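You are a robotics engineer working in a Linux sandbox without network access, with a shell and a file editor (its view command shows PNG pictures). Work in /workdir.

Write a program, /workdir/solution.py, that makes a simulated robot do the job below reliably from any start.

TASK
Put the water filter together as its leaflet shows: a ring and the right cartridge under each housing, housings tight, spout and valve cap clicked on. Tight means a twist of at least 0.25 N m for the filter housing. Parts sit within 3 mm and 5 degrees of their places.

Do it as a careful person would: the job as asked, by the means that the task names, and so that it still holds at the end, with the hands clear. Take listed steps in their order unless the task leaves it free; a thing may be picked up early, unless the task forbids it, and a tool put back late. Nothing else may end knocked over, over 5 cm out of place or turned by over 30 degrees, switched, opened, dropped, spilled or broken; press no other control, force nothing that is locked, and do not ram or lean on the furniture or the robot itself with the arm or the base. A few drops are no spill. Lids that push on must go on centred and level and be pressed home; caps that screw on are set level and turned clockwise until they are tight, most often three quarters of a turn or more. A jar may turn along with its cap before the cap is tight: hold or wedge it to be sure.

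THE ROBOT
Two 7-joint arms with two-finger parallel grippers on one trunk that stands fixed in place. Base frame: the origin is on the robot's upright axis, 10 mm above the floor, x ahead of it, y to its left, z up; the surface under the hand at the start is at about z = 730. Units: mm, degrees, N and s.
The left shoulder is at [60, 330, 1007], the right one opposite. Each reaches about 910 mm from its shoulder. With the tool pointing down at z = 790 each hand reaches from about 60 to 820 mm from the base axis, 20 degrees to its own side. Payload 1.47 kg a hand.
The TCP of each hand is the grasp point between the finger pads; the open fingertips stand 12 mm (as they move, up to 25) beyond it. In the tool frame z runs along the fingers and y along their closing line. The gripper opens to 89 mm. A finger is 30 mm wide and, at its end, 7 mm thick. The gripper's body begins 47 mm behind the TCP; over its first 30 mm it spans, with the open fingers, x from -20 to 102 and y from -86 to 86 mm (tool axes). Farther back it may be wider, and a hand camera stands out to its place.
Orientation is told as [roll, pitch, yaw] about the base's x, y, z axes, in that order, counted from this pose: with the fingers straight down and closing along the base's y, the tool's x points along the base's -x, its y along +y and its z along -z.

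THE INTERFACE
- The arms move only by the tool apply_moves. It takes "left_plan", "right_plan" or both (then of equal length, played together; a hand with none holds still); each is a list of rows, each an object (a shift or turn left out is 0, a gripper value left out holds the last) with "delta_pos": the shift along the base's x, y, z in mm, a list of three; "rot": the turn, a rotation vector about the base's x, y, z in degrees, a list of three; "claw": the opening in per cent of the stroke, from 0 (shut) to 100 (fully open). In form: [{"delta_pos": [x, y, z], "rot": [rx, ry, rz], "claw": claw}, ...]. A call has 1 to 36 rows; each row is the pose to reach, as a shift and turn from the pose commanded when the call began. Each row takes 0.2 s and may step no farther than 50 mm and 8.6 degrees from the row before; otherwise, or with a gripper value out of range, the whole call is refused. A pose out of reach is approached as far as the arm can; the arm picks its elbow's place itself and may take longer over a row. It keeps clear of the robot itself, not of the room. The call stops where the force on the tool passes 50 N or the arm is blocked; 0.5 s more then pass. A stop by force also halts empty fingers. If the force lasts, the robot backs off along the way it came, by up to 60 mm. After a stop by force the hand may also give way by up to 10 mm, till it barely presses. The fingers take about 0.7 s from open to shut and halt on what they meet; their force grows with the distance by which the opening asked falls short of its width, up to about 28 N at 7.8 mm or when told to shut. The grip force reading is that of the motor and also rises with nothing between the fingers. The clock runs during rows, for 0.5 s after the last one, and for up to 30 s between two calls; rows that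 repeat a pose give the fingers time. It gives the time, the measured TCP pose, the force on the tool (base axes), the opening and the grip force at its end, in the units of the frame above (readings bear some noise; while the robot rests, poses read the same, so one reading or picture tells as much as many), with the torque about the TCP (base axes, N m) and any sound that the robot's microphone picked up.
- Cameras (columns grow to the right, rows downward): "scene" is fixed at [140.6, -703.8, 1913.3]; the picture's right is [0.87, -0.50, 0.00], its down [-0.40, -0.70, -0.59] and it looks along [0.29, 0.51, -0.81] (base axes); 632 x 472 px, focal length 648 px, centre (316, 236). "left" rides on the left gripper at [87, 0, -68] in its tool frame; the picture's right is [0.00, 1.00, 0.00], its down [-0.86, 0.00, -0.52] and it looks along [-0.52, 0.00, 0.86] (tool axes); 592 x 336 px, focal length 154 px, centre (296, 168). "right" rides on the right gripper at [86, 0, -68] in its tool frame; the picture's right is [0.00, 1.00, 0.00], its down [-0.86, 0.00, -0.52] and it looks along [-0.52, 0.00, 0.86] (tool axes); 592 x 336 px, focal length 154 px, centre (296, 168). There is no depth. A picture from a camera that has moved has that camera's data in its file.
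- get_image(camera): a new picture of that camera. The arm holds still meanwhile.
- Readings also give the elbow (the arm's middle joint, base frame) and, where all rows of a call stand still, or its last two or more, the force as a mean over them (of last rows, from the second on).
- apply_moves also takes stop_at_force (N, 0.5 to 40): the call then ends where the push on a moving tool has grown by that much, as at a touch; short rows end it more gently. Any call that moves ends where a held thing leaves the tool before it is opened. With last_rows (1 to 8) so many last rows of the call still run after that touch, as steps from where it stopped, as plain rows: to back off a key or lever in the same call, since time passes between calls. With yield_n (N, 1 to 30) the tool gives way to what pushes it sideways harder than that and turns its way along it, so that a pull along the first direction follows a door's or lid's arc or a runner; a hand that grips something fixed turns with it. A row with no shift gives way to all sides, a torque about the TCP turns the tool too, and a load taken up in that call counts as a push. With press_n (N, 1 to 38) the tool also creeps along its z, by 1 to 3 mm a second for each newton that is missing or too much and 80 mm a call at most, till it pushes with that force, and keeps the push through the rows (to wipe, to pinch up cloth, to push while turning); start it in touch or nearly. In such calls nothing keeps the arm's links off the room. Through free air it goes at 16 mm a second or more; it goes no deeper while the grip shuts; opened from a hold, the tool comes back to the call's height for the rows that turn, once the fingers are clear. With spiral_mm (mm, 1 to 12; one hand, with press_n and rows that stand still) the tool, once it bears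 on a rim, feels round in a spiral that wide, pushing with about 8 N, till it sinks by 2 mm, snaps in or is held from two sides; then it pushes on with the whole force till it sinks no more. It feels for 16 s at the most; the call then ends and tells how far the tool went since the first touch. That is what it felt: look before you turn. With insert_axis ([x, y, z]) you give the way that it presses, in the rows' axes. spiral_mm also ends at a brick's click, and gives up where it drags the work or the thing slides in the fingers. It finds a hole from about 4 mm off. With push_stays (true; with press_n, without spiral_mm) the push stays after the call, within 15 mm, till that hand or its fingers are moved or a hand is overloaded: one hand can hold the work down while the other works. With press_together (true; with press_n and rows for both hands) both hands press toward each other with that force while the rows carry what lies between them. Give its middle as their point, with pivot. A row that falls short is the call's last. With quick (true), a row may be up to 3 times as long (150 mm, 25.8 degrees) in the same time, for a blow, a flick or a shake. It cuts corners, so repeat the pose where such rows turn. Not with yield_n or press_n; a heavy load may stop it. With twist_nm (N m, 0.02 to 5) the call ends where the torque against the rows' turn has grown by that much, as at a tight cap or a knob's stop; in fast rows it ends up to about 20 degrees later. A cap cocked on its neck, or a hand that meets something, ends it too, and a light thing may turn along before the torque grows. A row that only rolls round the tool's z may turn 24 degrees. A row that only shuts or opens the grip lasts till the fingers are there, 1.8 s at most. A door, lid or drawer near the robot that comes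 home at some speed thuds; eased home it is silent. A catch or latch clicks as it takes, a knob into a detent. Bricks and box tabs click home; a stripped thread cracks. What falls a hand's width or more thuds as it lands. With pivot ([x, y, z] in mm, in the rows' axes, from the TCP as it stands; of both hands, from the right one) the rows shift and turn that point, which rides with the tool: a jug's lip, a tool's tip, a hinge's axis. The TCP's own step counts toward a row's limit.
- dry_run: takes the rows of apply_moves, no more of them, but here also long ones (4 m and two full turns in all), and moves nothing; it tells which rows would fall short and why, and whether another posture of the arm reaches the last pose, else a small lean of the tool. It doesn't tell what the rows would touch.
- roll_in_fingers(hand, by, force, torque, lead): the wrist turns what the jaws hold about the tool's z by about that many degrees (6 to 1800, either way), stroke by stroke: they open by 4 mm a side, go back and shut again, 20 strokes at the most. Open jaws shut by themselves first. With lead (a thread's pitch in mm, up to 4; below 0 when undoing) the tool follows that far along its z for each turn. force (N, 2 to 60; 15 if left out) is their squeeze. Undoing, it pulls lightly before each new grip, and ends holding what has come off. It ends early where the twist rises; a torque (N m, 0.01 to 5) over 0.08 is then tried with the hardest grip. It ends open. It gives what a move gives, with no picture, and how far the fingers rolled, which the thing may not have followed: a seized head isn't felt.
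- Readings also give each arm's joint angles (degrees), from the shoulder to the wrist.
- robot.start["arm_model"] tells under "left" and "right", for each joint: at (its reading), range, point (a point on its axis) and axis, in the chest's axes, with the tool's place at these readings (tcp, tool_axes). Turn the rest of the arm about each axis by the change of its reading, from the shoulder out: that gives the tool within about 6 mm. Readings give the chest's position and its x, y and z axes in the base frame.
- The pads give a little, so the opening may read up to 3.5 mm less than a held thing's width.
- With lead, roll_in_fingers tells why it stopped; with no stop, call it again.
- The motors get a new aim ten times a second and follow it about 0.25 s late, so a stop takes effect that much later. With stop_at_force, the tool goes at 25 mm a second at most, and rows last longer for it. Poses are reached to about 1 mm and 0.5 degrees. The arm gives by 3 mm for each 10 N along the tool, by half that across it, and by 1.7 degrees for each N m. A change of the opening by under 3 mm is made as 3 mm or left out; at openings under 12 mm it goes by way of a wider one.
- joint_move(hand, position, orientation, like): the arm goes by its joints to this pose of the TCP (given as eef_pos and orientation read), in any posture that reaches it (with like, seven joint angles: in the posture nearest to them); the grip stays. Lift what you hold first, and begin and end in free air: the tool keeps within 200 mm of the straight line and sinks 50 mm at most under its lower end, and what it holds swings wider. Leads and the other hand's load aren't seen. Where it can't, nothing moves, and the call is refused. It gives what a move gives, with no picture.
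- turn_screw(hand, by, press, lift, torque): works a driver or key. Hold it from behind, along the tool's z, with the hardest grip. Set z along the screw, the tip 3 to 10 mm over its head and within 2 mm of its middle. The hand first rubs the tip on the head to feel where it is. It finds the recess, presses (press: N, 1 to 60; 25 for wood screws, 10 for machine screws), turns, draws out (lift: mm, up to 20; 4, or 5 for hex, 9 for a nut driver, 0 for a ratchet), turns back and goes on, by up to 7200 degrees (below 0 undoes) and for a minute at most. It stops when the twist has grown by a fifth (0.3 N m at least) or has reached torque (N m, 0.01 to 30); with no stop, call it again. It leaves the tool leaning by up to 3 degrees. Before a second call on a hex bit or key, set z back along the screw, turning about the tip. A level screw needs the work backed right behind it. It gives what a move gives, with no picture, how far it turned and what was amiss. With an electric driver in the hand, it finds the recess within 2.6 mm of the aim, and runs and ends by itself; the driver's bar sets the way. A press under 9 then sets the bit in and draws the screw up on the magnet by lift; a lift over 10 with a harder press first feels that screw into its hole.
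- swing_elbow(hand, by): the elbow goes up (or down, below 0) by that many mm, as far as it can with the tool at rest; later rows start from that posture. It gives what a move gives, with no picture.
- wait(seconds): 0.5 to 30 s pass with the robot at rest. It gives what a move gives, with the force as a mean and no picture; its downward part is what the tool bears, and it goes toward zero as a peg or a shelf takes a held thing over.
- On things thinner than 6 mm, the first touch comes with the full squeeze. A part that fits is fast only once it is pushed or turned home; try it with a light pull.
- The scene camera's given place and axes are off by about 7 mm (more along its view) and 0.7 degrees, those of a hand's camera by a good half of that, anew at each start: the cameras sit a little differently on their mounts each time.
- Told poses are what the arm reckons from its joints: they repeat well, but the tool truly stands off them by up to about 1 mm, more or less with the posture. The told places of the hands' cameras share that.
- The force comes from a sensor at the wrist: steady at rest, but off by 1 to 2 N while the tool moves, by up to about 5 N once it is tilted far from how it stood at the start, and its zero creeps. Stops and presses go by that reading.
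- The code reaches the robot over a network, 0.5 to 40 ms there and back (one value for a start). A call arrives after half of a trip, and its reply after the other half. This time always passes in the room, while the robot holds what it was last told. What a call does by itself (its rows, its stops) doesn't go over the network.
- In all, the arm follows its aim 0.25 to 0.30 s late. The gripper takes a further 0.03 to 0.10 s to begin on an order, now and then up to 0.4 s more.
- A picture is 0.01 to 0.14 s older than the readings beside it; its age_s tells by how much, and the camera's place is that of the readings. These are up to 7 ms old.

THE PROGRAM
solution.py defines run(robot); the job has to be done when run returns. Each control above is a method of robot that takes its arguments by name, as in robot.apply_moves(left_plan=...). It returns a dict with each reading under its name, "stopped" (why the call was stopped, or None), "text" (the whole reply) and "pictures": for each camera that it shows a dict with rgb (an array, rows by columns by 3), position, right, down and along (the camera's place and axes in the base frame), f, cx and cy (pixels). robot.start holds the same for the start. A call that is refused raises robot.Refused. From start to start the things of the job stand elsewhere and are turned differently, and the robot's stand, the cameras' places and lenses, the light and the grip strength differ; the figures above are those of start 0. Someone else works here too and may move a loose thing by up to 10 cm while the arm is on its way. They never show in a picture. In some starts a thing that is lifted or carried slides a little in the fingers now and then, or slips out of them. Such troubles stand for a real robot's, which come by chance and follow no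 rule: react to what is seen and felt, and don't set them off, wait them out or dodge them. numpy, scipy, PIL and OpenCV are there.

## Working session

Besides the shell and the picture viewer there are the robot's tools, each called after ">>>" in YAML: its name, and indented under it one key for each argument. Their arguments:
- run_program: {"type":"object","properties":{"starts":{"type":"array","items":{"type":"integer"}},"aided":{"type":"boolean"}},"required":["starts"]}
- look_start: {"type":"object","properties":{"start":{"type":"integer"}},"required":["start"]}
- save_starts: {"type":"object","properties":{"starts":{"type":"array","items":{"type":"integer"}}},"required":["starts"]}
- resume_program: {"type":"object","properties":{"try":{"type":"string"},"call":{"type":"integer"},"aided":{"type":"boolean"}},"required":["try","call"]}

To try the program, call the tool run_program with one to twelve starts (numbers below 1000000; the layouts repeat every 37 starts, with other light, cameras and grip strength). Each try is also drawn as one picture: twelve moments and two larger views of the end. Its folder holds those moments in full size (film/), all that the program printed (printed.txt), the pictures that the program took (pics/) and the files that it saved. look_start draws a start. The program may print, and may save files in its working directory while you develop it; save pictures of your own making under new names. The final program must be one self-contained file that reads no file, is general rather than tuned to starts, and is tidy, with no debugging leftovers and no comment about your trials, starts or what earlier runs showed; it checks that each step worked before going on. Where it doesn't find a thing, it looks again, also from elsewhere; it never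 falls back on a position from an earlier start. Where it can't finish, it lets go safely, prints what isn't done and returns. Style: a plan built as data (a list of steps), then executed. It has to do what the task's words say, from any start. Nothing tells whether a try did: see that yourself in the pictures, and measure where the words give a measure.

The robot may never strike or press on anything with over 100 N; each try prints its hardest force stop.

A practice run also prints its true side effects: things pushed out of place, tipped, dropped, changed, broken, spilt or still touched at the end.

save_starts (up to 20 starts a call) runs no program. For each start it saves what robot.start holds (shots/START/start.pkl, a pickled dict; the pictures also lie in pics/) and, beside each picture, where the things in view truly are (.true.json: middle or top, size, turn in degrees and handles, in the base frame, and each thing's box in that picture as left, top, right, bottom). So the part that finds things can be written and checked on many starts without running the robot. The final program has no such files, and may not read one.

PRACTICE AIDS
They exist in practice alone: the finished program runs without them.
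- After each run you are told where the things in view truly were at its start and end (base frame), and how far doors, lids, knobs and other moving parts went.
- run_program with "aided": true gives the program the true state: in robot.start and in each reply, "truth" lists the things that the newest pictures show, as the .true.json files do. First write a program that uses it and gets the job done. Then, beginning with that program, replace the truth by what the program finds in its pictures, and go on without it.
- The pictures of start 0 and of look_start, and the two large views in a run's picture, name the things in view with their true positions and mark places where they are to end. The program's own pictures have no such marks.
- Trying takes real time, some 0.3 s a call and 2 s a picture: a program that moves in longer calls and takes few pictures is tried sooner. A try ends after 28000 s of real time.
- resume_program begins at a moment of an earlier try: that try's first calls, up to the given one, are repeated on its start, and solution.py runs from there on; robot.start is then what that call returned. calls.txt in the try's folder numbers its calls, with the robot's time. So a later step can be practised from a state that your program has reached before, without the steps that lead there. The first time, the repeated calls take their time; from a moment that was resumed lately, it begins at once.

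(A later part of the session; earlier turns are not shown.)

```bash
cd /workdir && cat src/70_job.py
```

```text
# ---------------------------------------------------------------- the job

# Heights over the bench of a part's foot: over its seat, where it meets it, where it is surely in, where it comes
# to rest, and when fastened.
Depths = namedtuple("Depths", "hover entry engaged rest home")
DEPTHS = {RING: Depths(70, 50, 54, 50, 32), HOUSING: Depths(156, 124, 45.3, 42.3, 36),
          CAP: Depths(68, 46, 41.5, 36.5, 35.5), SPOUT: Depths(88, 50, 39.5, 35, 33),
          **dict.fromkeys(CARTRIDGES, Depths(88, 56, 38, 32, 32))}

Step = namedtuple("Step", "title kind place finish")
PLAN = [
    Step("ring on collar 1", RING, COLLARS[0], "centre"),
    Step("ring on collar 2", RING, COLLARS[1], "centre"),
    Step("ring on collar 3", RING, COLLARS[2], "centre"),
    Step("cotton cartridge on spigot 1", COTTON, COLLARS[0], None),
    Step("carbon cartridge on spigot 2", CARBON, COLLARS[1], None),
    Step("ceramic cartridge on spigot 3", CERAMIC, COLLARS[2], None),
    Step("housing 1 screwed tight", HOUSING, COLLARS[0], "screw"),
    Step("housing 2 screwed tight", HOUSING, COLLARS[1], "screw"),
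    Step("housing 3 screwed tight", HOUSING, COLLARS[2], "screw"),
    Step("valve cap clicked on", CAP, VALVE, "click"),
    Step("spout clicked on", SPOUT, SOCKET, "click"),
]
ATTEMPTS = 14
LOOKOUTS = (0, 60, -40, 30, -80)    # how far ahead the hands stand for one look at the whole bench after another
TIGHT = 0.42


class Job:
    def __init__(self, robot):
        self.link, self.bench = Link(robot), Bench()
        self.arms = [Arm(self.link, "left"), Arm(self.link, "right")]
        self.arm = None                 # the arm that is away from its parking place
        self.part = self.held = None    # the part in its fingers, and that part's frame in the tool's
        self.placed = {}                # step: the part that is on its seat
        self.strays = {}                # kind: the part of it that was lost last
        self.upset = None               # what has gone wrong and is yet to be recovered from

    # ---- getting about

    def begin(self):
        for arm in self.arms:
            pose = arm.pose
            arm.move(Pose(np.array([min(pose.at[0], 450), pose.at[1], 1080]), pose.turn, pose.lean))
            arm.untangle()
            arm.parked, self.arm = True, None

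    def use(self, arm):
        if self.arm is not arm:
            self.park()
        self.arm, arm.parked = arm, False

    def park(self):
        if self.arm:
            self.travel(self.arm.park_pose(), FULL_GAP)
            self.arm.untangle()
            self.arm.parked, self.arm = True, None

    def travel(self, goal, gap=None):
        arm, path = self.arm, [self.arm.pose.at_height(max(self.arm.pose.at[2], goal.at[2]))]
        if self.bench.clutter is not None:
            load = self.part and (self.part.kind, self.held)
            path = path_to(self.bench, arm, goal, max(gap or 0, arm.gap), self.part, load)
        if abs(goal.lean) < 35:
            arm.move(*path, goal, gap=gap)
            arm.raise_elbow(50)
        else:   # the forearm comes low, so the elbow goes up first
            arm.move(*path, gap=gap)
            arm.raise_elbow(15)
            arm.move(goal)

    # ---- looking

    def overview(self, ahead):
        """Views of the whole bench from high up."""
        views = []
        for arm in sorted(self.arms, key=lambda arm: arm is not self.arm):
            self.use(arm)
            for pose in (Pose(np.array([470 + ahead, 130 * arm.side, 1040]), -10 * arm.side, LOOK_DOWN),
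                         Pose(np.array([520 + ahead, 400 * arm.side, 1040]), 0, LOOK_DOWN), arm.park_pose()):
                self.travel(pose, FULL_GAP)
                views.append(arm.picture())
        return views

    def survey(self, ahead):
        """Find the base and the boards, calibrate both cameras on them, and find the parts."""
        bench, close = self.bench, []
        self.begin()
        views = self.overview(ahead)
        bench.find_slabs(views)
        for arm in reversed(self.arms):
            self.use(arm)
            away = bench.base.out(BASE.middle) - arm.shoulder
            at = arm.shoulder + toward(bearing(away)) * min(np.hypot(*away[:2]) - 40, 540)
            for turn, lean in ((-90, 0), (-30, -15), (30, 15), (90, 0)):
                self.travel(arm.eased(Pose(at, bearing(away) + turn, lean).at_height(bench.top + 205)))
                close.append(arm.picture())
        (bench.base, *bench.boards), error = calibrate(self.arms, views + close, bench.slabs())
        if error > 0.6:
            raise Trouble("the pictures do not agree on the base and the boards")
        bench.top = bench.base.at[2]
        bench.orient_slabs(views + close)
        bench.take_stock(views)
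        self.strays[SPOUT] = Part(SPOUT, bench.boards[0].carrying(Frame.upright((*HOLDER, BOARD.height))), [])

    def look_again(self, ahead, kind):
        """Find everything anew; a part of that kind which is still missing is sought where it was lost."""
        bench, views = self.bench, self.overview(ahead)
        bench.follow_slabs(views)
        bench.take_stock(views)
        if bench.lacks(kind) and kind in self.strays:
            bench.parts.append(self.strays[kind])
            self.find_again(self.strays[kind])

    def look_at(self, point, turn):
        """A view of a point from close above, with the camera on that side if the arm allows."""
        site, options = Site(self.bench, point), []
        for arm, off, lean, back, rise in product(self.arms, range(-90, 91, 30), (0, 20), (0, 50, 100, 180),
                                                  (85, 130, 190)):
            pose = Pose(point + rise * UP + back * toward(bearing(arm.shoulder - point)), turn + off, lean)
            options.append((abs(off) + lean + back + rise + 150 * arm.parked, arm, pose))
        for _, arm, pose in sorted(options, key=lambda option: option[0]):
            if arm.slack(pose) > 8 and not arm.misgivings(pose) and site.passes(pose, FULL_GAP, None):
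                self.use(arm)
                self.travel(pose, FULL_GAP)
                return arm.picture()
        raise Lost("there is no place to look from")

    def look_round(self, point):
        heading = bearing(point - self.arm.shoulder)
        nearer = 50 if wrap(self.arm.pose.turn - heading) > 0 else -50
        return [self.look_at(point, heading + turn) for turn in (nearer, -nearer)]

    def forget(self, part):
        self.bench.parts.remove(part)
        self.strays[part.kind] = part

    def find_again(self, part):
        """Look for a part round where it was last known; it is forgotten if it is not there."""
        bench, kind = self.bench, part.kind
        views = self.look_round(np.array([*part.middle[:2], bench.top + (120 if kind is SPOUT else 55)]))
        bench.follow_boards(views)
        spots = bench.spots[flat_distance(bench.spots, part.middle) < 150]
        frame = next(bench.sightings(kind, views, spots, 3, part), None)
        if frame is None:
            self.forget(part)
            raise Trouble(f"the {kind.name} is not where it was")
        part.frame, part.views = frame, views

    def still_there(self, part, view):
        """Whether a close view shows a part where it is believed to be; if so it sharpens that belief."""
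        kind, before = part.kind, part.frame
        shift, least = (0.5, 0.15) if kind is SPOUT else (4, kind.least_score)
        turns = range(-40, 41, 2) if kind is SPOUT and before.tilt < 10 else [0]
        self.bench.follow_boards([view])
        frame, score = climb(kind, [before.nudged([0, 0, 0, 0, 0, turn]) for turn in turns], [view],
                             [shift, shift, 0, 0, 0, shift])
        turned = len(turns) > 1 and abs(wrap(frame.yaw - before.yaw)) > 4
        if score < least or turned or flat_distance(frame.out(kind.middle), part.middle) > 5:
            return False
        part.views = part.views + [view, view]
        part.frame = self.bench.settle(kind, before, part.views)
        return True

    # ---- carrying

    def in_fingers(self, kind):
        return 1.5 < self.arm.gap < 12 if kind is RING else abs(self.arm.gap - kind.width) < 5

    def check_grip(self):
        if not self.in_fingers(self.part.kind):
            raise Trouble(f"the {self.part.kind.name} has slipped out")

    def pick(self, part, carry):
        arm, kind, before = carry.arm, part.kind, part.frame
        out = way_out(kind, before, carry.pick)
        self.use(arm)
        self.travel(carry.pick.shifted(out), kind.opening + 25 * kind.thin)
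        if not self.still_there(part, arm.picture()) and not part.confirmed:
            self.find_again(part)
            part.confirmed = flat_distance(part.frame.at, before.at) < 4
            raise Trouble(f"the {kind.name} has moved")
        part.confirmed = False
        if part.frame.axis @ before.axis < 0.9:
            raise Trouble(f"the {kind.name} lies another way than it seemed")
        hold = before.into(carry.pick.at)
        if kind is not SPOUT:
            hold = UP * np.clip(hold[2], 0, kind.height)
        grip = carry.pick.shifted(part.frame.out(hold) - before.out(hold))
        arm.move(grip.shifted(out - 14 * unit(out)), gap=kind.opening)
        mishap = None
        if arm.feel_to(grip, 3.0 if kind is RING else 4.0, 1.5 if kind is RING else 5.0):
            mishap = arm.pose.at[2] > grip.at[2] + 3.5 and "met something over"
            arm.jog(0.5 * UP)
        if not mishap:
            arm.set_gap(0)
            mishap = not self.in_fingers(kind) and "missed"
        if mishap:
            arm.set_gap(kind.opening)
            arm.move(grip.shifted(out))
            self.find_again(part)
            arm.balked.append(grip)
            raise Trouble(f"the fingers {mishap} the {kind.name}")
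        self.part, self.held = part, between_pads(kind, part.frame.seen_from(arm.frame), arm.gap)
        stuck = arm.feel_to(arm.pose.shifted(28 * UP), 7.0)
        self.check_grip()
        if stuck:
            arm.relax()
            self.release()
            raise Lost(f"the {kind.name} is stuck")

    def sight_load(self):
        """Take a picture, and find in it how the held part now sits in the fingers."""
        self.check_grip()
        part, view = self.part, self.arm.picture()
        part.frame = view.tool.carrying(self.held)
        if part.kind is not SPOUT:
            part.frame = sight_in_hand(part.kind, part.frame, view)
            self.held = part.frame.seen_from(view.tool)
        return view

    def has_room(self, place):
        return Site(self.bench, place.at, self.part).ease(self.arm, place, self.part.kind.width + 8) is not None

    def release(self, frame=None):
        """Let go of the held part, which then has that frame, and draw the hand back."""
        arm, part = self.arm, self.part
        part.frame, part.views = frame or arm.frame.carrying(self.held), []
        self.part = self.held = None
        arm.set_gap(14 if part.kind is RING else arm.gap + 9)
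        arm.move(arm.pose.shifted(way_out(part.kind, part.frame, arm.pose)), step=15.0)

    def set_down(self, place, goal):
        """Put the held part on the bench and see how it has come to rest."""
        part = self.part
        self.travel(place.shifted(40 * UP))
        self.sight_load()
        level = holding(self.held, goal, place.turn)
        if self.has_room(level):
            place = level
        self.arm.move(place.shifted(30 * UP))
        self.arm.feel_to(place.shifted(-12 * UP), 3.0, 2.5)
        self.release()
        self.find_again(part)

    def draw_out(self, part, stroke):
        """Roll or slide a part that the fingers cannot get round, and see where it ends."""
        arm, start, before = stroke.arm, stroke.start, part.middle
        self.use(arm)
        self.travel(arm.eased(start.shifted(50 * UP)), 60)
        if self.still_there(part, arm.picture()):
            start = start.shifted(part.middle - before)
            arm.move(start.shifted(15 * UP), gap=0)
            if arm.feel_to(start.shifted(-6 * UP), 2.0, 2.0):
                arm.play(arm.rows_to([arm.pose.shifted(stroke.shift)], 3.0, 4.0), press_n=4, stop_at_force=8)
            arm.jog(30 * UP)
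        self.find_again(part)
        if flat_distance(part.middle, before) < 5:
            arm.balked.append(start)

    # ---- seating

    def seat(self, step, height):
        return self.bench.base.carrying(Frame.upright((*step.place, height)))

    def over_seat(self, step, turn, height):
        return holding(self.held, self.seat(step, height), turn)

    def foot_height(self):
        return self.arm.frame.out(self.held.at)[2] - self.bench.top

    def sink(self, step):
        """Feel straight down, giving way to the side; tells whether the held part gets to its seat."""
        arm, depths = self.arm, DEPTHS[step.kind]
        while True:
            left = self.foot_height() - depths.rest
            arm.feel_to(arm.pose.shifted(-(left + 2) * UP), 4.0, 5.0 if left > 30 else 3.0)
            met = self.foot_height()
            for _ in range(4):
                self.check_grip()
                if self.foot_height() < depths.engaged or arm.bear_down(8):
                    break
            arm.relax()
            if not depths.engaged < self.foot_height() < met - 2:
                return self.foot_height() <= depths.engaged

    def is_socketed(self):
        """Whether the held part's foot, raised off whatever it stands on, resists a shift to either side."""
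        arm, side, pushes = self.arm, self.arm.frame.axes[:, 1], []
        for shift in (2.5 * UP, 4 * side, -8 * side, 4 * side, -2 * UP):
            arm.jog(shift)
            pushes.append(arm.push @ side)
        return pushes[2] - pushes[1] > 2 and pushes[2] > 0 > pushes[1]

    def lower(self, step, turn):
        """Bring the held part from close over its seat down onto it; tells whether it gets there."""
        arm, entry = self.arm, DEPTHS[step.kind].entry
        for height in (entry + 9, entry + 5):
            if arm.feel_to(self.over_seat(step, turn, height), 4.0):
                break
        if step.kind is RING:
            arm.feel_to(self.over_seat(step, turn, entry - 5), 3.0, 1.5)
            seated = self.foot_height() < DEPTHS[RING].engaged
        else:
            seated = self.sink(step) and (step.kind is not SPOUT or self.is_socketed())
        if not seated:
            arm.jog(max(entry + 9 - self.foot_height(), 5) * UP)
        self.check_grip()
        return seated

    def gauge(self, step, turn):
        """Find how far the held part has slid in the fingers, by standing it on the rim of its seat."""
        arm, depths, aside = self.arm, DEPTHS[step.kind], 11 * toward(turn + 90)
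        arm.move(self.over_seat(step, turn, depths.hover).shifted(aside))
        if arm.feel_to(self.over_seat(step, turn, depths.entry - 6).shifted(aside), 3.0, 3.0):
            slide = self.foot_height() - depths.entry
            if abs(slide) > 2:
                self.held = arm.frame.carrying(self.held).shifted(-slide * UP).seen_from(arm.frame)
        arm.jog((depths.entry + 12 - self.foot_height()) * UP)

    def aim(self, step, turn):
        """Bring the held part over its seat, and look at both."""
        self.travel(self.over_seat(step, turn, DEPTHS[step.kind].hover))
        self.bench.follow_base([self.sight_load()])
        place = self.over_seat(step, turn, DEPTHS[step.kind].rest)
        if abs(place.lean - self.arm.pose.lean) > 8 and not self.has_room(place):
            raise Trouble(f"the {step.kind.name} has swung in the fingers")

    def insert(self, step, turn):
        """Lower the held part onto its seat; if it meets the rim, it is tried a little to each side."""
        self.aim(step, turn)
        if self.lower(step, turn):
            return
        self.aim(step, turn)
        if step.kind not in (RING, CAP):
            self.gauge(step, turn)
        held = self.held
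        for miss in likely_misses(step.kind, held):
            self.held = swung(held, *miss)
            if self.lower(step, turn):
                return
        self.held = held
        raise Lost(f"the {step.kind.name} does not go onto its seat")

    def mark(self, step, part, seated):
        part.seated = seated
        if seated:
            part.frame, self.placed[step] = self.seat(step, DEPTHS[step.kind].home), part
        else:
            del self.placed[step]

    def choose(self, parts, goal, rise):
        """The easiest (carry, part) that brings one of the parts nearer to the goal, or None."""
        options = []
        for part in sorted(parts, key=lambda part: part.frame.tilt):
            if part.is_toppled and options:
                break
            frames = [part.frame]
            if part.is_toppled and part.kind in CARTRIDGES:     # either end will do for its foot
                frames.append(flipped(part.kind, part.frame))
            for frame in frames:
                carry = next_carry(self.bench.without([part]), self.arms, Part(part.kind, frame, []), goal, rise)
                if carry:
                    options.append((carry, part, frame))
        if not options:
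            return first(make_room(self.bench, self.arms, part) for part in parts)
        carry, part, frame = max(options, key=lambda option: option[0].ease)
        part.frame = frame
        return carry, part

    def bring(self, step):
        """Carry a part one stage toward its seat; one that lies on the seat already comes first."""
        bench, kind, depths = self.bench, step.kind, DEPTHS[step.kind]
        goal = self.seat(step, depths.rest)
        parts = [part for part in bench.loose(kind) if flat_distance(part.middle, goal.at) < 58] or bench.loose(kind)
        for part in parts:
            if kind is RING and flat_distance(part.middle, goal.at) < 19:
                return self.mark(step, part, True)
        choice = self.choose(parts, goal, depths.hover - depths.rest)
        if not choice:
            for part in parts:
                stroke = best_stroke(bench, self.arms, part)
                if stroke:
                    return self.draw_out(part, stroke)
            raise Lost(f"no {kind.name} can be taken")
        carry, part = choice
        interim = carry.goal is not goal or (kind is SPOUT and may_twist(part, carry))
        self.pick(part, carry)
        if flat_distance(carry.goal.at, goal.at) > 1:
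            return self.set_down(carry.place, carry.goal)
        self.link.heard = ""
        self.insert(step, facing(self.held, carry.goal) if kind is SPOUT else carry.place.turn)
        if interim:
            self.release(Frame(self.seat(step, depths.rest).at, carry.goal.axes))
            return self.find_again(part)
        if step.finish == "click":
            self.push_home(5 if kind is CAP else 40)
        self.mark(step, part, True)
        return self.release(part.frame)

    # ---- finishing a seated part

    def approach(self, part, poses, gap):
        """Bring a hand over the easiest of some poses at a seated part; gives that pose."""
        site = Site(self.bench, part.middle, part)
        marks = [(site.ease(arm, pose, gap, 30 * UP), arm, pose) for arm in self.arms for pose in poses]
        marks = [mark for mark in marks if mark[0] is not None]
        if not marks:
            raise Trouble(f"neither hand reaches the {part.kind.name}")
        _, arm, pose = max(marks, key=lambda mark: mark[0])
        self.use(arm)
        self.travel(arm.eased(pose.shifted(way_out(part.kind, part.frame, pose) + 10 * UP)), max(gap, 40))
        before = part.frame.at
        self.bench.follow_base([arm.picture()], part)
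        return pose.shifted(part.frame.at - before)

    def centre(self, step, part):
        """See that a ring has dropped round its collar, and push it across if it has caught on the rim."""
        for tries_left in range(3, -1, -1):
            part.views = self.look_round(part.frame.at)
            views = list(part.views)
            self.bench.follow_base(views, part)
            home = part.frame
            seeds = [home.nudged([*aside[:2], up, *np.cross(UP, unit(aside)) * slant])
                     for aside in grid(np.arange(-18, 19, 6), np.arange(-18, 19, 6), 0).reshape(-1, 3)
                     for up, slant in ((0, 0), (9, 18), (15, 0))]
            frame, score = climb(RING, seeds, views, [3] * 3 + [6] * 3)
            frame, _ = refine(RING.shapes, frame, views, frame, [5] * 3 + [15] * 3)
            off = flat_distance(frame.at, home.at)
            if score > 0.25 and off < 4 and frame.at[2] < home.at[2] + 4.5 and frame.tilt < 9:
                return
            if score < 0.25 or off > 21 or not tries_left:
                break
            self.push_ring(part, bearing(frame.at - home.at), off)
        self.mark(step, part, False)
        self.find_again(part)
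        raise Trouble("the ring has not dropped round its collar")

    def push_ring(self, part, side, off):
        at = part.frame.at + (RING.radius + 7) * toward(side)
        pose = self.approach(part, [Pose(at + (tip_depth(lean, 0) + 1.2) * UP, side + turn, lean)
                                    for turn in (90, -90) for lean in (0, 25, -20)], 0)
        start = pose.shifted((off + 5) * toward(side))
        self.arm.move(start.shifted(25 * UP), gap=0)
        if self.arm.feel_to(start, 3.0, 2.5):
            self.arm.jog(0.7 * UP)
        self.arm.feel_to(pose.at_height(self.arm.pose.at[2]), 4.0, 2.5)
        self.arm.jog(30 * UP + 3 * toward(side))

    def touch_top(self, part):
        """Set the shut fingers on a seated part; gives how far it stands over its final height."""
        turns, crown = ((-20, 0, 20, 160, 180, 200), 34) if part.kind is SPOUT else (range(0, 360, 15), 0)
        poses = [Pose(np.zeros(3), part.frame.yaw + turn, lean) for turn in turns for lean in range(0, 49, 12)]
        top = part.frame.out([crown, 0, part.kind.height])
        poses = [p.shifted(top + 3 * UP - p.frame.out([-13.0 * (p.lean > 0), 0, tip_length(0)])) for p in poses]
        pose = self.approach(part, poses, 0)
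        self.arm.move(pose.shifted(16 * UP), gap=0)
        self.arm.feel_to(pose.shifted(-8 * UP), 4.0, 2.0)
        return self.arm.pose.at[2] - pose.at[2] + 3

    def push_home(self, travel, give=1.0):
        """Push straight down, a little at a time, till the click is heard."""
        arm, start = self.arm, self.arm.pose
        for _ in range(40):
            if "snap" in self.link.heard or start.at[2] - arm.pose.at[2] > travel or arm.bear_down(41, give):
                break
        arm.relax()

    def roll(self, part, by):
        """Turn a seated housing; tells how far the fingers rolled and whether it came tight."""
        at = part.frame.out(88 * UP)
        pose = self.approach(part, [Pose(at, turn, 0.0) for turn in range(0, 360, 15)], HOUSING.opening)
        arm = self.arm
        arm.move(pose.shifted(45 * UP), gap=HOUSING.opening)
        if arm.feel_to(pose, 5.0):
            raise Trouble("the fingers met the housing's top")
        reply = self.link.call("roll_in_fingers", hand=arm.name, by=by, force=40,
                               torque=TIGHT if by > 0 else 2 * TIGHT, lead=3 if by > 0 else -3)
        if arm.gap < HOUSING.width + 5:
            arm.set_gap(HOUSING.opening)
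        arm.move(arm.pose.at_height(at[2] + 55), step=15.0)
        return reply["fingers rolled"], "rose to the torque" in reply["text"]

    def screw(self, step, part):
        """Screw a housing tight; one that comes tight early and still stands high is undone again."""
        rolled, tight = self.roll(part, 1080)
        if not tight:
            raise Trouble("the housing is not tight yet")
        if rolled < 540 and self.touch_top(part) > 3:
            self.arm.jog(20 * UP)
            self.roll(part, -rolled - 180)
            raise Trouble("the housing had caught askew")
        self.arm.jog(10 * UP)

    def click(self, step, part):
        """See that a part has clicked; one that has not is pressed on with the fingertips."""
        if "snap" not in self.link.heard:
            self.touch_top(part)
            self.push_home(7, give=0.0)
            self.arm.jog(30 * UP)
        if "snap" not in self.link.heard:
            self.mark(step, part, False)
            raise Trouble(f"the {part.kind.name} has not clicked")

    # ---- running the plan

    def recover(self):
        """After an upset, get the hand up and put down whatever it still holds."""
        arm, part = self.arm, self.part
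        if part and not self.in_fingers(part.kind):
            part.frame = Frame.upright([*arm.frame.out(self.held.at)[:2], self.bench.top])
            self.forget(part)
            self.part = self.held = None
        if arm and self.upset:
            arm.jog(40 * (UP if self.part else -arm.frame.axis))
            if isinstance(self.upset, Balked):
                arm.untangle()
            arm.idle = arm.read("force")
        if self.part:
            self.put_aside()

    def put_aside(self):
        bench, arm, part = self.bench, self.arm, self.part
        ways = sorted(resting(part.kind), key=lambda way: way.tilt)
        spots = bench.clearings_near(arm.pose.at, part) + headroom(part) * UP
        goals = (way.shifted(spot) for way, spot in product(ways, spots))
        for goal in spout_beds(bench, part, arm.pose.at) if part.kind is SPOUT else goals:
            place = best_place(Site(bench, goal.at, part), arm, part.kind, self.held, goal, 0)
            if place and place[0] > 4:
                return self.set_down(place[1], goal)
        arm.feel_to(arm.pose.at_height(bench.top), 3.0)
        return self.release()

    def do(self, step):
        """Work at a step till it is done; tells whether it is."""
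        bench, lookouts = self.bench, list(LOOKOUTS)
        for _ in range(ATTEMPTS):
            try:
                self.recover()
                if bench.clutter is None or isinstance(self.upset, Lost) or (lookouts and bench.lacks(step.kind)):
                    if not lookouts:
                        break
                    if bench.clutter is None:
                        self.survey(lookouts.pop(0))
                    else:
                        self.look_again(lookouts.pop(0), step.kind)
                self.upset = None
                if step not in self.placed:
                    self.bring(step)
                if step in self.placed:
                    if step.finish:
                        getattr(self, step.finish)(step, self.placed[step])
                    return True
            except UPSETS as upset:
                print(f"{step.title}: {upset}")
                self.upset = upset
        return False

    def withdraw(self):
        """Let go of anything that is still held, and park the hand."""
        for _ in range(3):
            try:
                self.recover()
                self.park()
                return
            except UPSETS as upset:
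                print(f"parking: {upset}")
                self.upset = upset


def run(robot):
    job, steps = Job(robot), list(PLAN)
    while steps and job.do(steps[0]):
        print("done:", steps.pop(0).title)
    job.withdraw()
    if steps:
        print("not done:", "; ".join(step.title for step in steps))
```

```bash
cd /workdir && cat src/60_plan.py src/40_parts.py
```

```text
# ---------------------------------------------------------------- choosing grips and paths

LEANS = (0, 10, 20, 30, 42, 55, 60, -15, -30, -42, -55)
MAX_LEAN = 66
RING_GRIPS = {0: (23.4, 21.5), 28: (25.8, 23.0)}    # lean: the TCP's distance from the ring's axis, and its height
CAP_GRIPS = {0: 18.5, 4: 22.0, 8: 26.0}             # rank: how far the cap's middle is beyond the TCP
BEND_HOLDS = [(7, 0, 135), (22, 0, 147)]            # here the flat pads turn the spout's arch into their plane
STROKE = 24.0                                       # how far a part rolls across the fingertips

Carry = namedtuple("Carry", "ease arm pick place goal")
Stroke = namedtuple("Stroke", "ease arm start shift")


def first(results):
    return next(filter(None, results), None)


def box_distance(boxes, points):
    beyond = np.maximum(boxes[..., 0] - points[:, None], points[:, None] - boxes[..., 1])
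    return np.sqrt((np.maximum(beyond, 0) ** 2).sum(-1).min(initial=1e4))


def segment_distance(start, end, points):
    line = end - start
    share = np.clip((points - start) @ line / (line @ line), 0, 1)
    return np.linalg.norm(points - start - share[:, None] * line, axis=1).min(initial=1e3)


def tip_depth(lean, gap):
    """How far the lowest corner of the fingertips is under the TCP."""
    return tip_length(gap) * np.cos(np.radians(lean)) + 15 * abs(np.sin(np.radians(lean)))


def turns_for(kind, frame):
    """The turns of the hand at which its closing line is square to a part's axis; a ring is taken at any."""
    if kind is RING or abs(frame.axis[2]) > 0.997:
        return np.arange(0, 360, 15.0)
    return bearing(frame.axis) + np.array([0, 180])


def holding(held, goal, turn):
    """The tool pose that brings a held part's foot and axis to a goal."""
    slant = np.arctan2(held.axis[0], -held.axis[2]) - np.arctan2(goal.axis @ toward(turn), goal.axis[2])
    pose = Pose(np.zeros(3), turn, float(wrap(np.degrees(slant))))
    return pose.shifted(goal.at - pose.frame.out(held.at))


def facing(held, goal):
    """The turn of the hand at which a held part has an upright goal's yaw."""
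    return goal.yaw - holding(held, goal, 0.0).frame.carrying(held).yaw


def is_on_bend(spout, point):
    return spout.into(point)[2] > 125


def between_pads(kind, held, gap):
    """How a part sits in the tool frame once the pads have shut on it."""
    if kind is RING:
        return held.shifted([0, np.sign(held.at[1]) * (RING.radius - gap / 2) - held.at[1], 0])
    if kind is SPOUT and is_on_bend(held, np.zeros(3)):
        across, axis = np.array([0, np.sign(held.axes[1, 1]), 0]), unit(held.axis * [1, 0, 1])
        return Frame(held.at * [1, 0, 1], np.column_stack([np.cross(across, axis), across, axis]))
    return held.nudged([0, -held.at[1], 0, *np.degrees(np.cross(held.axis, unit(held.axis * [1, 0, 1])))])


def swung(held, ahead, aside):
    """How a part sits in the tool frame if it has swung so that its foot is off by that much."""
    return held.nudged([*(ahead * np.cross(held.axis, [0, 1, 0]) + [0, aside, 0]), 0, 0.5 * ahead, 0])


def likely_misses(kind, held):
    """The (ahead, aside) offsets to try for a part that has met the rim of its seat, the likeliest first."""
    if kind is not SPOUT:
        return [(0, 0), (2.5, 0), (-2.5, 0), (0, 2), (0, -2), (5, 0), (-5, 0), (8, 0), (-8, 0)]
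    sag = -held.axes[:, 0] @ np.cross(held.axis, [0, 1, 0])     # the arch's weight swings the foot this way
    aheads = sorted(np.arange(-20, 21, 2.5), key=lambda ahead: abs(ahead) - 0.45 * sag * ahead)[:12]
    return [(ahead, 0) for ahead in aheads] + list(product(aheads[:4], (2.5, -2.5)))


def way_out(kind, frame, pose):
    """The shift from a grip that brings the fingertips clear of the part: up, or from a spout's arch backward."""
    rise = frame.out(kind.surface)[:, 2].max() + 22 + tip_depth(pose.lean, kind.opening) - pose.at[2]
    back = -pose.frame.axis
    return back * min(rise / back[2], 110.0) if kind is SPOUT else rise * UP


class Site:
    """What the hand has to keep clear of round a place while it handles a part."""

    def __init__(self, bench, centre, part=None, radius=330):
        self.bench = bench
        self.things, self.clutter = (points[flat_distance(points, centre) < radius]
                                     for points in (bench.obstacles(part), bench.clutter))
        self.all = np.concatenate([self.things, self.clutter])
        self.tall = self.all[self.all[:, 2] > bench.top + 85]

    def ease(self, arm, pose, gap, *shifts):
        """A mark for a pose that is entered or left by these shifts; None where it is not possible."""
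        if abs(pose.lean) > MAX_LEAN or arm.slack(pose) < 0:
            return None
        tool, boxes = pose.frame, hand_boxes(gap)
        corners = tool.out(box_corners(boxes))
        height = (corners[..., 2] - self.bench.floor(corners)).min(1)
        if height[:2].min() < -2 or height[6:].min() < 8:
            return None
        slack = min(arm.slack(pose.shifted(shift)) for shift in (0, *shifts))
        things, clutter = (box_distance(boxes, tool.into(points)) for points in (self.things, self.clutter))
        posture = arm.posture(pose)
        forearm = segment_distance(posture.wrist, posture.elbow, self.tall)
        if slack < 0 or things < 1 or clutter < 6 or forearm < 80:
            return None
        return (2 * ramp(slack, 0, 30) + 4 * np.sqrt(ramp(things, 1, 12)) + 2 * ramp(clutter, 6, 50)
                - 6 * ramp(forearm, 150, 100) - abs(pose.lean) * (0.02 if pose.lean > 0 else 0.035)
                - abs(posture.roll) / 400 - 0.4 * arm.parked - 2 * arm.misgivings(pose))

    def passes(self, pose, gap, load):
        """Whether the hand and the (kind, held) load in it, which may slide, are well clear of everything."""
        tool, points = pose.frame, self.all[flat_distance(self.all, pose.at) < 300]
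        for slide in (0, load[0].height / 6) if load else ():
            kind, frame = load[0], tool.carrying(load[1]).shifted(-slide * UP)
            near = frame.into(points[flat_distance(points, frame.at) < 150])
            if kind.distance(near).min(initial=99) < 14 or frame.out(kind.surface)[:, 2].min() < self.bench.top + 30:
                return False
        return box_distance(hand_boxes(gap), tool.into(points)) > 14


def grips(bench, part):
    """Tool poses that take a part, each with a key that is the same for the same hold and begins with its rank."""
    kind, frame = part.kind, part.frame

    def pose(at, turn, lean, room):
        return Pose(at, turn, lean).at_height(max(at[2], bench.floor(at) + room + tip_depth(lean, kind.width)))

    for turn in turns_for(kind, frame):
        if kind is RING:
            for (lean, (offset, height)), side in product(RING_GRIPS.items(), (90, -90)):
                outward = toward(turn + side)
                spoke = unit(outward - frame.axis * (frame.axis @ outward))
                at = part.middle + (RING_WALL + (offset - RING_WALL) * (spoke @ outward)) * spoke
                at = at + (height - 8 * part.is_toppled) * UP
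                yield (lean / 14, lean, side, round(15 * spoke[2])), pose(at, turn, lean, -1.5)
            continue
        if kind is CAP:
            for (rank, beyond), lean in product(CAP_GRIPS.items(), LEANS):
                at = part.middle - beyond * Pose(part.middle, turn, lean).frame.axis
                yield (rank, lean, turn * (abs(frame.axis[2]) < 0.997)), pose(at, turn, lean, 1.5)
            continue
        holds, ranks = [UP * hold for hold in kind.holds], range(len(kind.holds))
        if kind is SPOUT and frame.tilt < 4:
            holds, ranks = (holds + BEND_HOLDS, (8, 7, 8, 0, 11)) if turn % 180 == 0 else (holds, (8, 8, 8))
            turn += frame.yaw
        for (rank, hold), lean in product(zip(ranks, holds), LEANS):
            key = (rank, lean, hold[2], turn * (kind is SPOUT or frame.tilt > 4))
            yield key, pose(frame.out(hold), turn, lean, np.clip(kind.radius - 12, 1.2, 6))


def fits_in_hand(part, pose):
    """Whether nothing but the pads would touch a part that is taken at this pose."""
    kind, own = part.kind, pose.frame.into(part.frame.out(part.kind.surface))
    if kind is SPOUT:
        aside = own[abs(own[:, 1]) > 4]
        return box_distance(hand_boxes(kind.opening), own) > 9 and box_distance(hand_boxes(kind.width), aside) > 7
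    return kind is RING or box_distance(hand_boxes(kind.opening), own) > 4


def best_picks(bench, arms, part):
    """For each arm and way of holding a part, the easiest grip as (ease, arm, pose); easiest first."""
    kind, site, best = part.kind, Site(bench, part.middle, part), {}
    for arm, (key, pose) in product(arms, grips(bench, part)):
        ease = site.ease(arm, pose, kind.opening, way_out(kind, part.frame, pose))
        if ease is not None and ease - 0.4 * key[0] > best.get((arm, key), (-99,))[0] and fits_in_hand(part, pose):
            best[arm, key] = (ease - 0.4 * key[0], arm, pose)
    return sorted(best.values(), key=lambda pick: -pick[0])


def best_place(site, arm, kind, held, goal, rise):
    """The easiest (ease, pose) that puts a held part at a goal, or None; a seat is entered squarely from a rise."""
    turns, marks = turns_for(kind, goal), []
    if kind is SPOUT and goal.tilt < 4:
        turns = [facing(held, goal)]
    for turn in turns:
        pose = holding(held, goal, turn)
        frame = pose.frame.carrying(held)
        if abs(pose.lean) > MAX_LEAN or (rise and frame.seen_from(goal).tilt > 8):
            continue
        ease = site.ease(arm, pose, kind.width + 8, rise * UP, way_out(kind, frame, pose))
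        if ease is not None and frame.out(kind.surface)[:, 2].min() > site.bench.top - 8:
            marks.append((ease, pose))
    return max(marks, key=lambda mark: mark[0], default=None)


def best_carry(bench, picks, part, goal, rise=0.0):
    """The easiest way to bring a part to a goal in one grip, or None."""
    site, best = Site(bench, goal.at, part), None
    for ease, arm, pick in picks:
        if best and ease + 8 <= best.ease:
            break
        place = best_place(site, arm, part.kind, part.frame.seen_from(pick.frame), goal, rise)
        if place and (not best or ease + place[0] > best.ease):
            best = Carry(ease + place[0], arm, pick, place[1], goal)
    return best


def spout_beds(bench, part, near):
    """Frames from which a spout that is let go comes to lie on bare bench; the flattest and nearest first."""
    clearings = bench.clearings_near(near, part)
    for tilt, spot, heading in product((90, 60, 45), clearings, range(0, 360, 30)):
        foot, head = spot - 75 * toward(heading), spot + 75 * toward(heading)
        if max(flat_distance(clearings, end).min() for end in (foot, head)) < 35:
            yield Frame(foot + SPOUT.radius * UP, rotation(UP * heading) @ rotation([0, tilt, 0]))


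def spout_carry(bench, picks, part, goal, rise):
    """The carry into the socket, turned as near to the goal as can be, or else one to where both hands reach."""
    for turn in sorted(range(-180, 180, 20), key=abs):
        turned = goal.nudged([0, 0, 0, 0, 0, turn]) if turn else goal
        carry = bench.room(turned.out(SPOUT.surface), part).min() > 14 and best_carry(bench, picks, part, turned, rise)
        if carry:
            return carry
    return first(best_carry(bench, picks, part, bed) for bed in spout_beds(bench, part, goal.at * [1, 0, 1]))


def may_twist(spout, carry):
    """Whether a spout may arrive turned amiss: it was lying down, or is carried off by its round stem alone."""
    by_stem = not is_on_bend(spout.frame, carry.pick.at)
    return spout.frame.tilt > 10 or (by_stem and flat_distance(spout.frame.at, carry.goal.at) > 10)


def headroom(part):
    """How far over the bench to aim with a part that is set down, for the fingertips or a ring's edge come first."""
    return {CAP: 4, RING: 6 + RING_WALL * np.sin(np.radians(part.frame.tilt))}.get(part.kind, 0)


def next_carry(bench, arms, part, goal, rise):
    """The carry to the goal, or else one to a place from which the part can go on."""
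    kind, picks = part.kind, best_picks(bench, arms, part)
    if kind is SPOUT or not picks:
        return picks and spout_carry(bench, picks, part, goal, rise)
    direct = best_carry(bench, picks, part, goal, rise)
    if direct and not part.is_toppled:
        return direct
    clearings = bench.clearings_near(0.6 * part.middle + 0.4 * goal.at, part) + headroom(part) * UP
    better = []
    for tilt in (0, 90, 180):
        options, ways = [], [way for way in resting(kind) if abs(way.tilt - tilt) < 1]
        for spot, way in product(clearings[::7 if better else 1], ways):
            rested = Part(kind, way.shifted(spot), [])
            carry = best_carry(bench, picks, part, rested.frame)
            if not carry:
                continue
            again, goals = best_picks(bench, arms, rested), [(way.shifted(spot), 0) for way in better]
            onward = first(best_carry(bench, again, rested, *to) for to in goals or [(goal, rise)])
            if onward:
                options.append(carry._replace(ease=carry.ease + 0.5 * onward.ease - 12))
            if len(options) == 4:
                break
        if options or direct:
            return max(options, key=lambda carry: carry.ease, default=direct)
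        better = ways
    return None


def strokes(bench, part, rolls):
    """The (heading, start, shift) of strokes with the shut fingertips that roll a part, or else slide it."""
    kind, frame = part.kind, part.frame
    lying = abs(frame.axis[2]) < 0.7
    reach = (kind.width if lying else kind.height) / 2 + tip_length(0)
    ways = product(bench.base.yaw + np.arange(0, 360, 45), range(0, 360, 90), (0, 11, -11))
    if rolls:
        ways = product(bearing(frame.axis) + np.array([90, -90]), (0, 180), [0]) if lying and not kind.thin else []
    for (heading, turn, offset), lean in product(ways, (0, 15, -15, 30, -30)):
        way = STROKE * toward(heading)
        touch = {SPOUT: 100 * UP, RING: kind.surface[np.argmax(frame.out(kind.surface) @ way)]}.get(kind, kind.middle)
        pose = Pose(frame.out(touch), heading + turn, lean)
        across, _, along = pose.frame.axes.T
        rolled = STROKE * across * np.sign(across @ way) * rolls
        yield heading, pose.shifted(offset * across - rolled / 2 - reach * along), way + rolled


def best_stroke(bench, arms, part):
    """The stroke over a part's top that brings it farthest into the open, or None."""
    site, own = Site(bench, part.middle, part), part.frame.out(part.kind.surface)
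    others = site.all[site.all[:, 2] > own[:, 2].min() + 3]

    @cache
    def gain(heading):
        way = STROKE * toward(heading)
        freed = best_picks(bench.without([part]), arms, Part(part.kind, part.frame.shifted(way), []))
        return flat_distance(own[:, None] + way, others).min(initial=20) / 4 + 6 * bool(freed)

    for rolls in (True, False):
        options = []
        for (heading, start, shift), arm in product(strokes(bench, part, rolls), arms):
            eases = [site.ease(arm, end, 0, 30 * UP) for end in (start, start.shifted(shift))]
            if None not in eases:
                options.append(Stroke(gain(heading) + sum(eases) / 2, arm, start, shift))
        if options:
            return max(options, key=lambda stroke: stroke.ease)
    return None


def make_room(bench, arms, wanted):
    """A carry that takes away a loose neighbour which hems a part in, and that neighbour."""
    def order(part):
        return not best_picks(bench.without([part]), arms, wanted), flat_distance(part.middle, wanted.middle)

    neighbours = [part for part in bench.parts if not (part is wanted or part.seated or part.kind.thin)
                  and flat_distance(part.middle, wanted.middle) < 160]
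    if not best_picks(bench.without(neighbours), arms, wanted) and best_stroke(bench, arms, wanted):
        return None
    for part in sorted(neighbours, key=order):
        picks = best_picks(bench, arms, part)
        spots = [spot for spot in bench.clearings_near(bench.base.at, part) if flat_distance(spot, wanted.middle) > 170]
        for way in sorted(resting(part.kind), key=lambda way: way.tilt):
            carries = [best_carry(bench, picks, part, way.shifted(spot)) for spot in spots[::3]]
            if any(carries):
                return max(filter(None, carries), key=lambda carry: carry.ease), part
    return None


def path_to(bench, arm, goal, gap, part=None, load=None):
    """Poses up from where the hand is and across to over a goal, as low as is safe."""
    start = arm.pose
    turn, lean, length = arm.turn_between(start, goal), goal.lean - start.lean, flat_distance(start.at, goal.at)
    shares = np.linspace(0, 1, 2 + int(max(length / 34, np.hypot(turn, lean) / 7)))
    site = Site(bench, (start.at + goal.at) / 2, part, length / 2 + 300)
    z = max(start.at[2], goal.at[2])
    if len(shares) > 4:     # the forearm, too, has to pass over everything
        z = max(z, bench.top + 250 - TOOL_LENGTH * min(-pose.frame.axis[2] for pose in (start, goal)))
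    while True:
        path = [arm.eased(Pose(start.at + s * (goal.at - start.at), start.turn + s * turn,
                               start.lean + s * lean).at_height(z)) for s in shares]
        if z > bench.top + 320 or all(site.passes(pose, gap, load) for pose in path):
            return path
        z += 15


# ---------------------------------------------------------------- the parts
# A part's origin is the middle of its foot, and z is its axis.

class Kind:
    """A sort of part: its shapes, how wide it is in the fingers and the heights to take it at."""

    def __init__(self, name, count, shapes, height, radius, width, holds, least_score, marks=()):
        self.name, self.count, self.least_score = name, count, least_score
        self.shapes, self.features = shapes, [*shapes, *marks]
        self.height, self.radius, self.width, self.holds = height, radius, width, holds
        self.middle, self.opening = UP * height / 2, width + (14 if width > 9 else 11)
        self.surface = np.concatenate([shape.surface for shape in shapes])
        self.thin = isinstance(shapes[0], Tube)
        self.core = self.surface[::5] if self.thin else np.linspace(0.1, 0.9, 4)[:, None] * height * UP

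    def distance(self, points):
        return np.min([shape.distance(points) for shape in self.shapes], axis=0)


def cartridge(name, colour):
    return Kind(f"{name} cartridge", 1, [Drum(colour, 18.2, 0, 92)], 92, 18.2, 36.4, (70, 80, 87, 60), 0.42,
                [Bore(6.3, 92, 1), Bore(6.3, 0, -1)])


BEND = np.radians(np.arange(0, 181, 7.5))
ARCH = np.column_stack([38 - 38 * np.cos(BEND), 0 * BEND, 113 + 38 * np.sin(BEND)])
SWAN_NECK = np.concatenate([np.arange(3, 110, 7.0)[:, None] * UP, ARCH, [(76, 0, 108), (76, 0, 103)]])

RING_WALL = 26.3
RING = Kind("sealing ring", 3, [Tube("red", 2.1, RING_WALL * toward(np.arange(0, 360, 8.0)) + 2 * UP)],
            4, 28, 8.8, (0,), 0.4)
CARTRIDGES = cartridge("cotton", "white"), cartridge("carbon", "black"), cartridge("ceramic", "orange")
COTTON, CARBON, CERAMIC = CARTRIDGES
HOUSING = Kind("housing", 3, [Drum("tint", 26.3, 16, 96, (1,), 7.0), Drum("blue", 28.5, 0, 16, (-1,), weight=2.0)],
               96, 28.5, 52.4, (74, 84, 60), 0.27)
CAP = Kind("valve cap", 1, [Drum("blue", 13.1, 0, 18, bevel=1.0)], 19, 13.5, 26.8, (9.5,), 0.35)
SPOUT = Kind("spout", 1, [Tube("chrome", 5.0, SWAN_NECK)], 156, 5, 10.0, (116, 100, 84), 0.35,
             [Tube("grey", 5.0, ARCH[5:-5], weight=2.0)])


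def agreement(kind, ats, axes, views, margin):
    """For each of many poses, how far the views show the kind's colours inside its outline only."""
    total = count = 0.0
    for view, shape in product(views, kind.features):
        eyes = np.einsum("ni,nij->nj", view.camera().at - ats, axes)
        points, normals, counts = shape.outline(eyes)
        apart = margin + 1.3 * np.linalg.norm(eyes - kind.middle, axis=1)[:, None, None] / view.focal
        inner, outer = (view.project((points + step * normals) @ axes.transpose(0, 2, 1) + ats[:, None])
                        for step in (-np.minimum(apart, shape.radius), apart))
        weight = shape.weight * counts * view.sample("open", inner) * view.sample("open", outer)
        total += (weight * view.stands_out(shape.colour, inner, outer)).sum(1)
        count += (0.8 * weight + 0.2 * shape.weight * counts).sum(1)
    return total / np.maximum(count, 30.0)


def edge_length(kind, ats, axes, views, margin):
    """For each of many poses, about how many pixels of its outline lie on edges of the right colour."""
    total = 0.0
    for view, shape in product(views, kind.features):
        eyes = np.einsum("ni,nij->nj", view.camera().at - ats, axes)
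        points, normals, counts = shape.outline(eyes)
        apart = 0.6 * margin + 1.3 * np.linalg.norm(eyes[:, None] - points, axis=-1, keepdims=True) / view.focal
        across = np.array([view.project((points + step * apart * normals) @ axes.transpose(0, 2, 1) + ats[:, None])
                           for step in (-2.5, -1, 1, 2.5)])
        changes = np.diff(np.log(view.sample("rgb", across) + 12), axis=0)
        within, at_edge, beyond = ramp(np.linalg.norm(changes, axis=-1), 0.05, 0.35)
        fit = 0.6 * (at_edge - 0.5 * np.maximum(within, beyond)) + 0.4 * view.stands_out(shape.colour, *across[1:3])
        spacing = np.linalg.norm(across[1] - np.roll(across[1], 1, axis=1), axis=-1)
        weight = counts * np.minimum(spacing, np.roll(spacing, -1, axis=1)) * view.sample("open", across[1:3]).prod(0)
        total += shape.weight * (weight * (fit - 0.15)).sum(1)
    return total


def climb(kind, seeds, views, spread, anchor=None, measure=agreement):
    """From the seed frames, the best frame that a narrowing random search finds, and its score.

    spread is the size of its first shifts and turns: about the anchor, or else about the part's middle.
    """
    random = np.random.default_rng(0)
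    ats, axes = np.array([seed.at for seed in seeds]), np.array([seed.axes for seed in seeds])
    basis = anchor.axes if anchor else np.eye(3)
    for scale in 0.8 ** np.arange(12):
        scores = measure(kind, ats, axes, views, 3 * scale)
        best = np.argsort(-scores)[:8]
        found = Frame(ats[best[0]], axes[best[0]]), float(scores[best[0]])
        ats, axes = ats[np.resize(best, 96)], axes[np.resize(best, 96)]
        noise = random.normal(size=(96, 6)) * spread * scale * (np.arange(96) >= len(best))[:, None]
        pivots, turns = anchor.at if anchor else ats + axes @ kind.middle, rotation(noise[:, 3:] @ basis.T)
        ats, axes = pivots + np.einsum("nij,nj->ni", turns, ats - pivots) + noise[:, :3] @ basis.T, turns @ axes
    return found


def refine(shapes, frame, views, anchor, spread, reaches=(3, 2), tolerance=1.2):
    """Fit outlines to edges.  spread tells how far the frame may shift and turn in the anchor's axes.

    Gives the frame, and the share of the expected outline that was found within the tolerance in pixels.
    """
    local, x = frame.seen_from(anchor), np.zeros(6)

    def placed(x):
        return anchor.carrying(Frame(x[:3], rotation(x[3:]))).carrying(local)

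    def errors(x):
        return np.concatenate([e.errors(placed(x)) for e in edges])

    for reach in reaches:
        edges = [Edges(view, shape, placed(x), reach) for view, shape in product(views, shapes)]
        x = solve(errors, x, np.array(spread, float))
    return placed(x), (abs(errors(x)) < tolerance).sum() / max(sum(e.expected for e in edges), 12)


def sight_in_hand(kind, believed, view):
    """Where a held part is: as believed, slid straight down or also swung, whichever first explains the view."""
    closing = view.tool.axes[:, 1]
    grip = Frame(view.tool.at, np.column_stack([np.cross(closing, UP), closing, UP]))
    if kind is RING:
        return refine(kind.shapes, believed, [view], grip, [3, 1, 3, 6, 6, 6], (8, 5, 3, 2))[0]
    fits = []
    for slide, swing, spread in ((0, 0, [0.25, 0.25, 0.25, 0, 0.2, 0]), (0.5, 0, [0.15, 0.25, 2, 0, 0.1, 0]),
                                 (0.5, 60, [3, 0.3, 3, 0, 4, 0])):
        seeds = [grip.carrying(Frame(-down * UP, rotation([0, angle, 0]))).carrying(believed.seen_from(grip))
                 for down in np.arange(0, slide * kind.height + 1, 4) for angle in range(-swing, swing + 1, 6)]
        fits.append(climb(kind, seeds, [view], spread, grip, edge_length))
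    frames, lengths = [believed, fits[1][0], fits[2][0]], np.array([length for _, length in fits])
    return frames[np.argmax(lengths >= np.array([0.55, 0.75, 1.0]) * lengths.max() - 3)]


def flipped(kind, frame):
    return frame.carrying(Frame(2 * kind.middle, rotation([180, 0, 0])))


def hole_down(frame, views):
    """A cap's frame, turned over if need be so that its foot is the end with the hole."""
    vote, spokes = 0.0, toward(np.arange(0, 360, 30.0))
    for view, (end, z) in product(views, ((-1, 0), (1, CAP.height))):
        eye = frame.into(view.camera().at) - z * UP
        pixels = np.array([view.project(frame.out(radius * spokes + z * UP)) for radius in (2, 8.5)])
        middle, face = np.log(view.sample("rgb", pixels)[..., 2] + 1)
        weight = ramp(end * unit(eye)[2], 0.15, 0.7) * view.sample("open", pixels).min() / (eye @ eye)
        vote += weight * end * (np.median(face) - np.quantile(middle, 0.25) - 0.2)
    return flipped(CAP, frame) if vote > 0 else frame


def resting(kind):
    """The ways a part can rest on a flat top with its middle over the origin; a ring may lean on something."""
    standing = {SPOUT: [], HOUSING: [0, 180], CAP: [0, 180]}.get(kind, [0])
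    frames = [Frame(UP * kind.height * flip / 180, rotation([flip, 0, 0])) for flip in standing]
    rolls, step, height = {RING: ([50], 45, 20), SPOUT: ([90, -90], 10, kind.radius)}.get(kind, ([90], 30, kind.radius))
    for roll, yaw in product(rolls, range(0, 360, step)):
        axes = rotation(UP * yaw) @ rotation([roll, 0, 0])
        frames.append(Frame(UP * height - axes @ kind.middle, axes))
    return frames


def search(kind, views, spots, tries):
    """The best (frame, score) pairs for parts that rest near any of the spots, best first."""
    ats, axes = [], []
    for way in resting(kind):
        likely = evidence(views, kind.shapes[0].colour, spots[:, None] + way.out(kind.core)).mean(1)
        ats.extend(spots[likely > (0.15 if kind.thin else 0.4)] + way.at)
        axes.extend([way.axes] * (len(ats) - len(axes)))
    ats, axes, found = np.reshape(ats, (-1, 3)), np.reshape(axes, (-1, 3, 3)), []
    scores = np.concatenate([[]] + [agreement(kind, ats[i:i + 500], axes[i:i + 500], views, 4.0)
                                    for i in range(0, len(ats), 500)])
    middles = ats + axes @ kind.middle
    while len(found) < tries and scores.max(initial=0) > 0.1:
        close = flat_distance(middles, middles[scores.argmax()]) < 35
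        fits = []
        for group in (close & (axes[:, 2, 2] > 0.5), close & (axes[:, 2, 2] <= 0.5)):
            seeds = [Frame(ats[i], axes[i]) for i in np.argsort(-scores * group)[:8] if group[i]]
            if seeds:
                frame, score = climb(kind, seeds, views, [5, 5, 3, 6, 6, 10])
                fits.append((frame, score - 0.06 * (frame.tilt > 50)))
        found.append(max(fits, key=lambda fit: fit[1]))
        scores[close | (flat_distance(middles, found[-1][0].out(kind.middle)) < 35)] = 0
    return sorted(found, key=lambda fit: -fit[1])


def score_of(kind, frame, views):
    return float(agreement(kind, frame.at[None], frame.axes[None], views, 1.0)[0])
```

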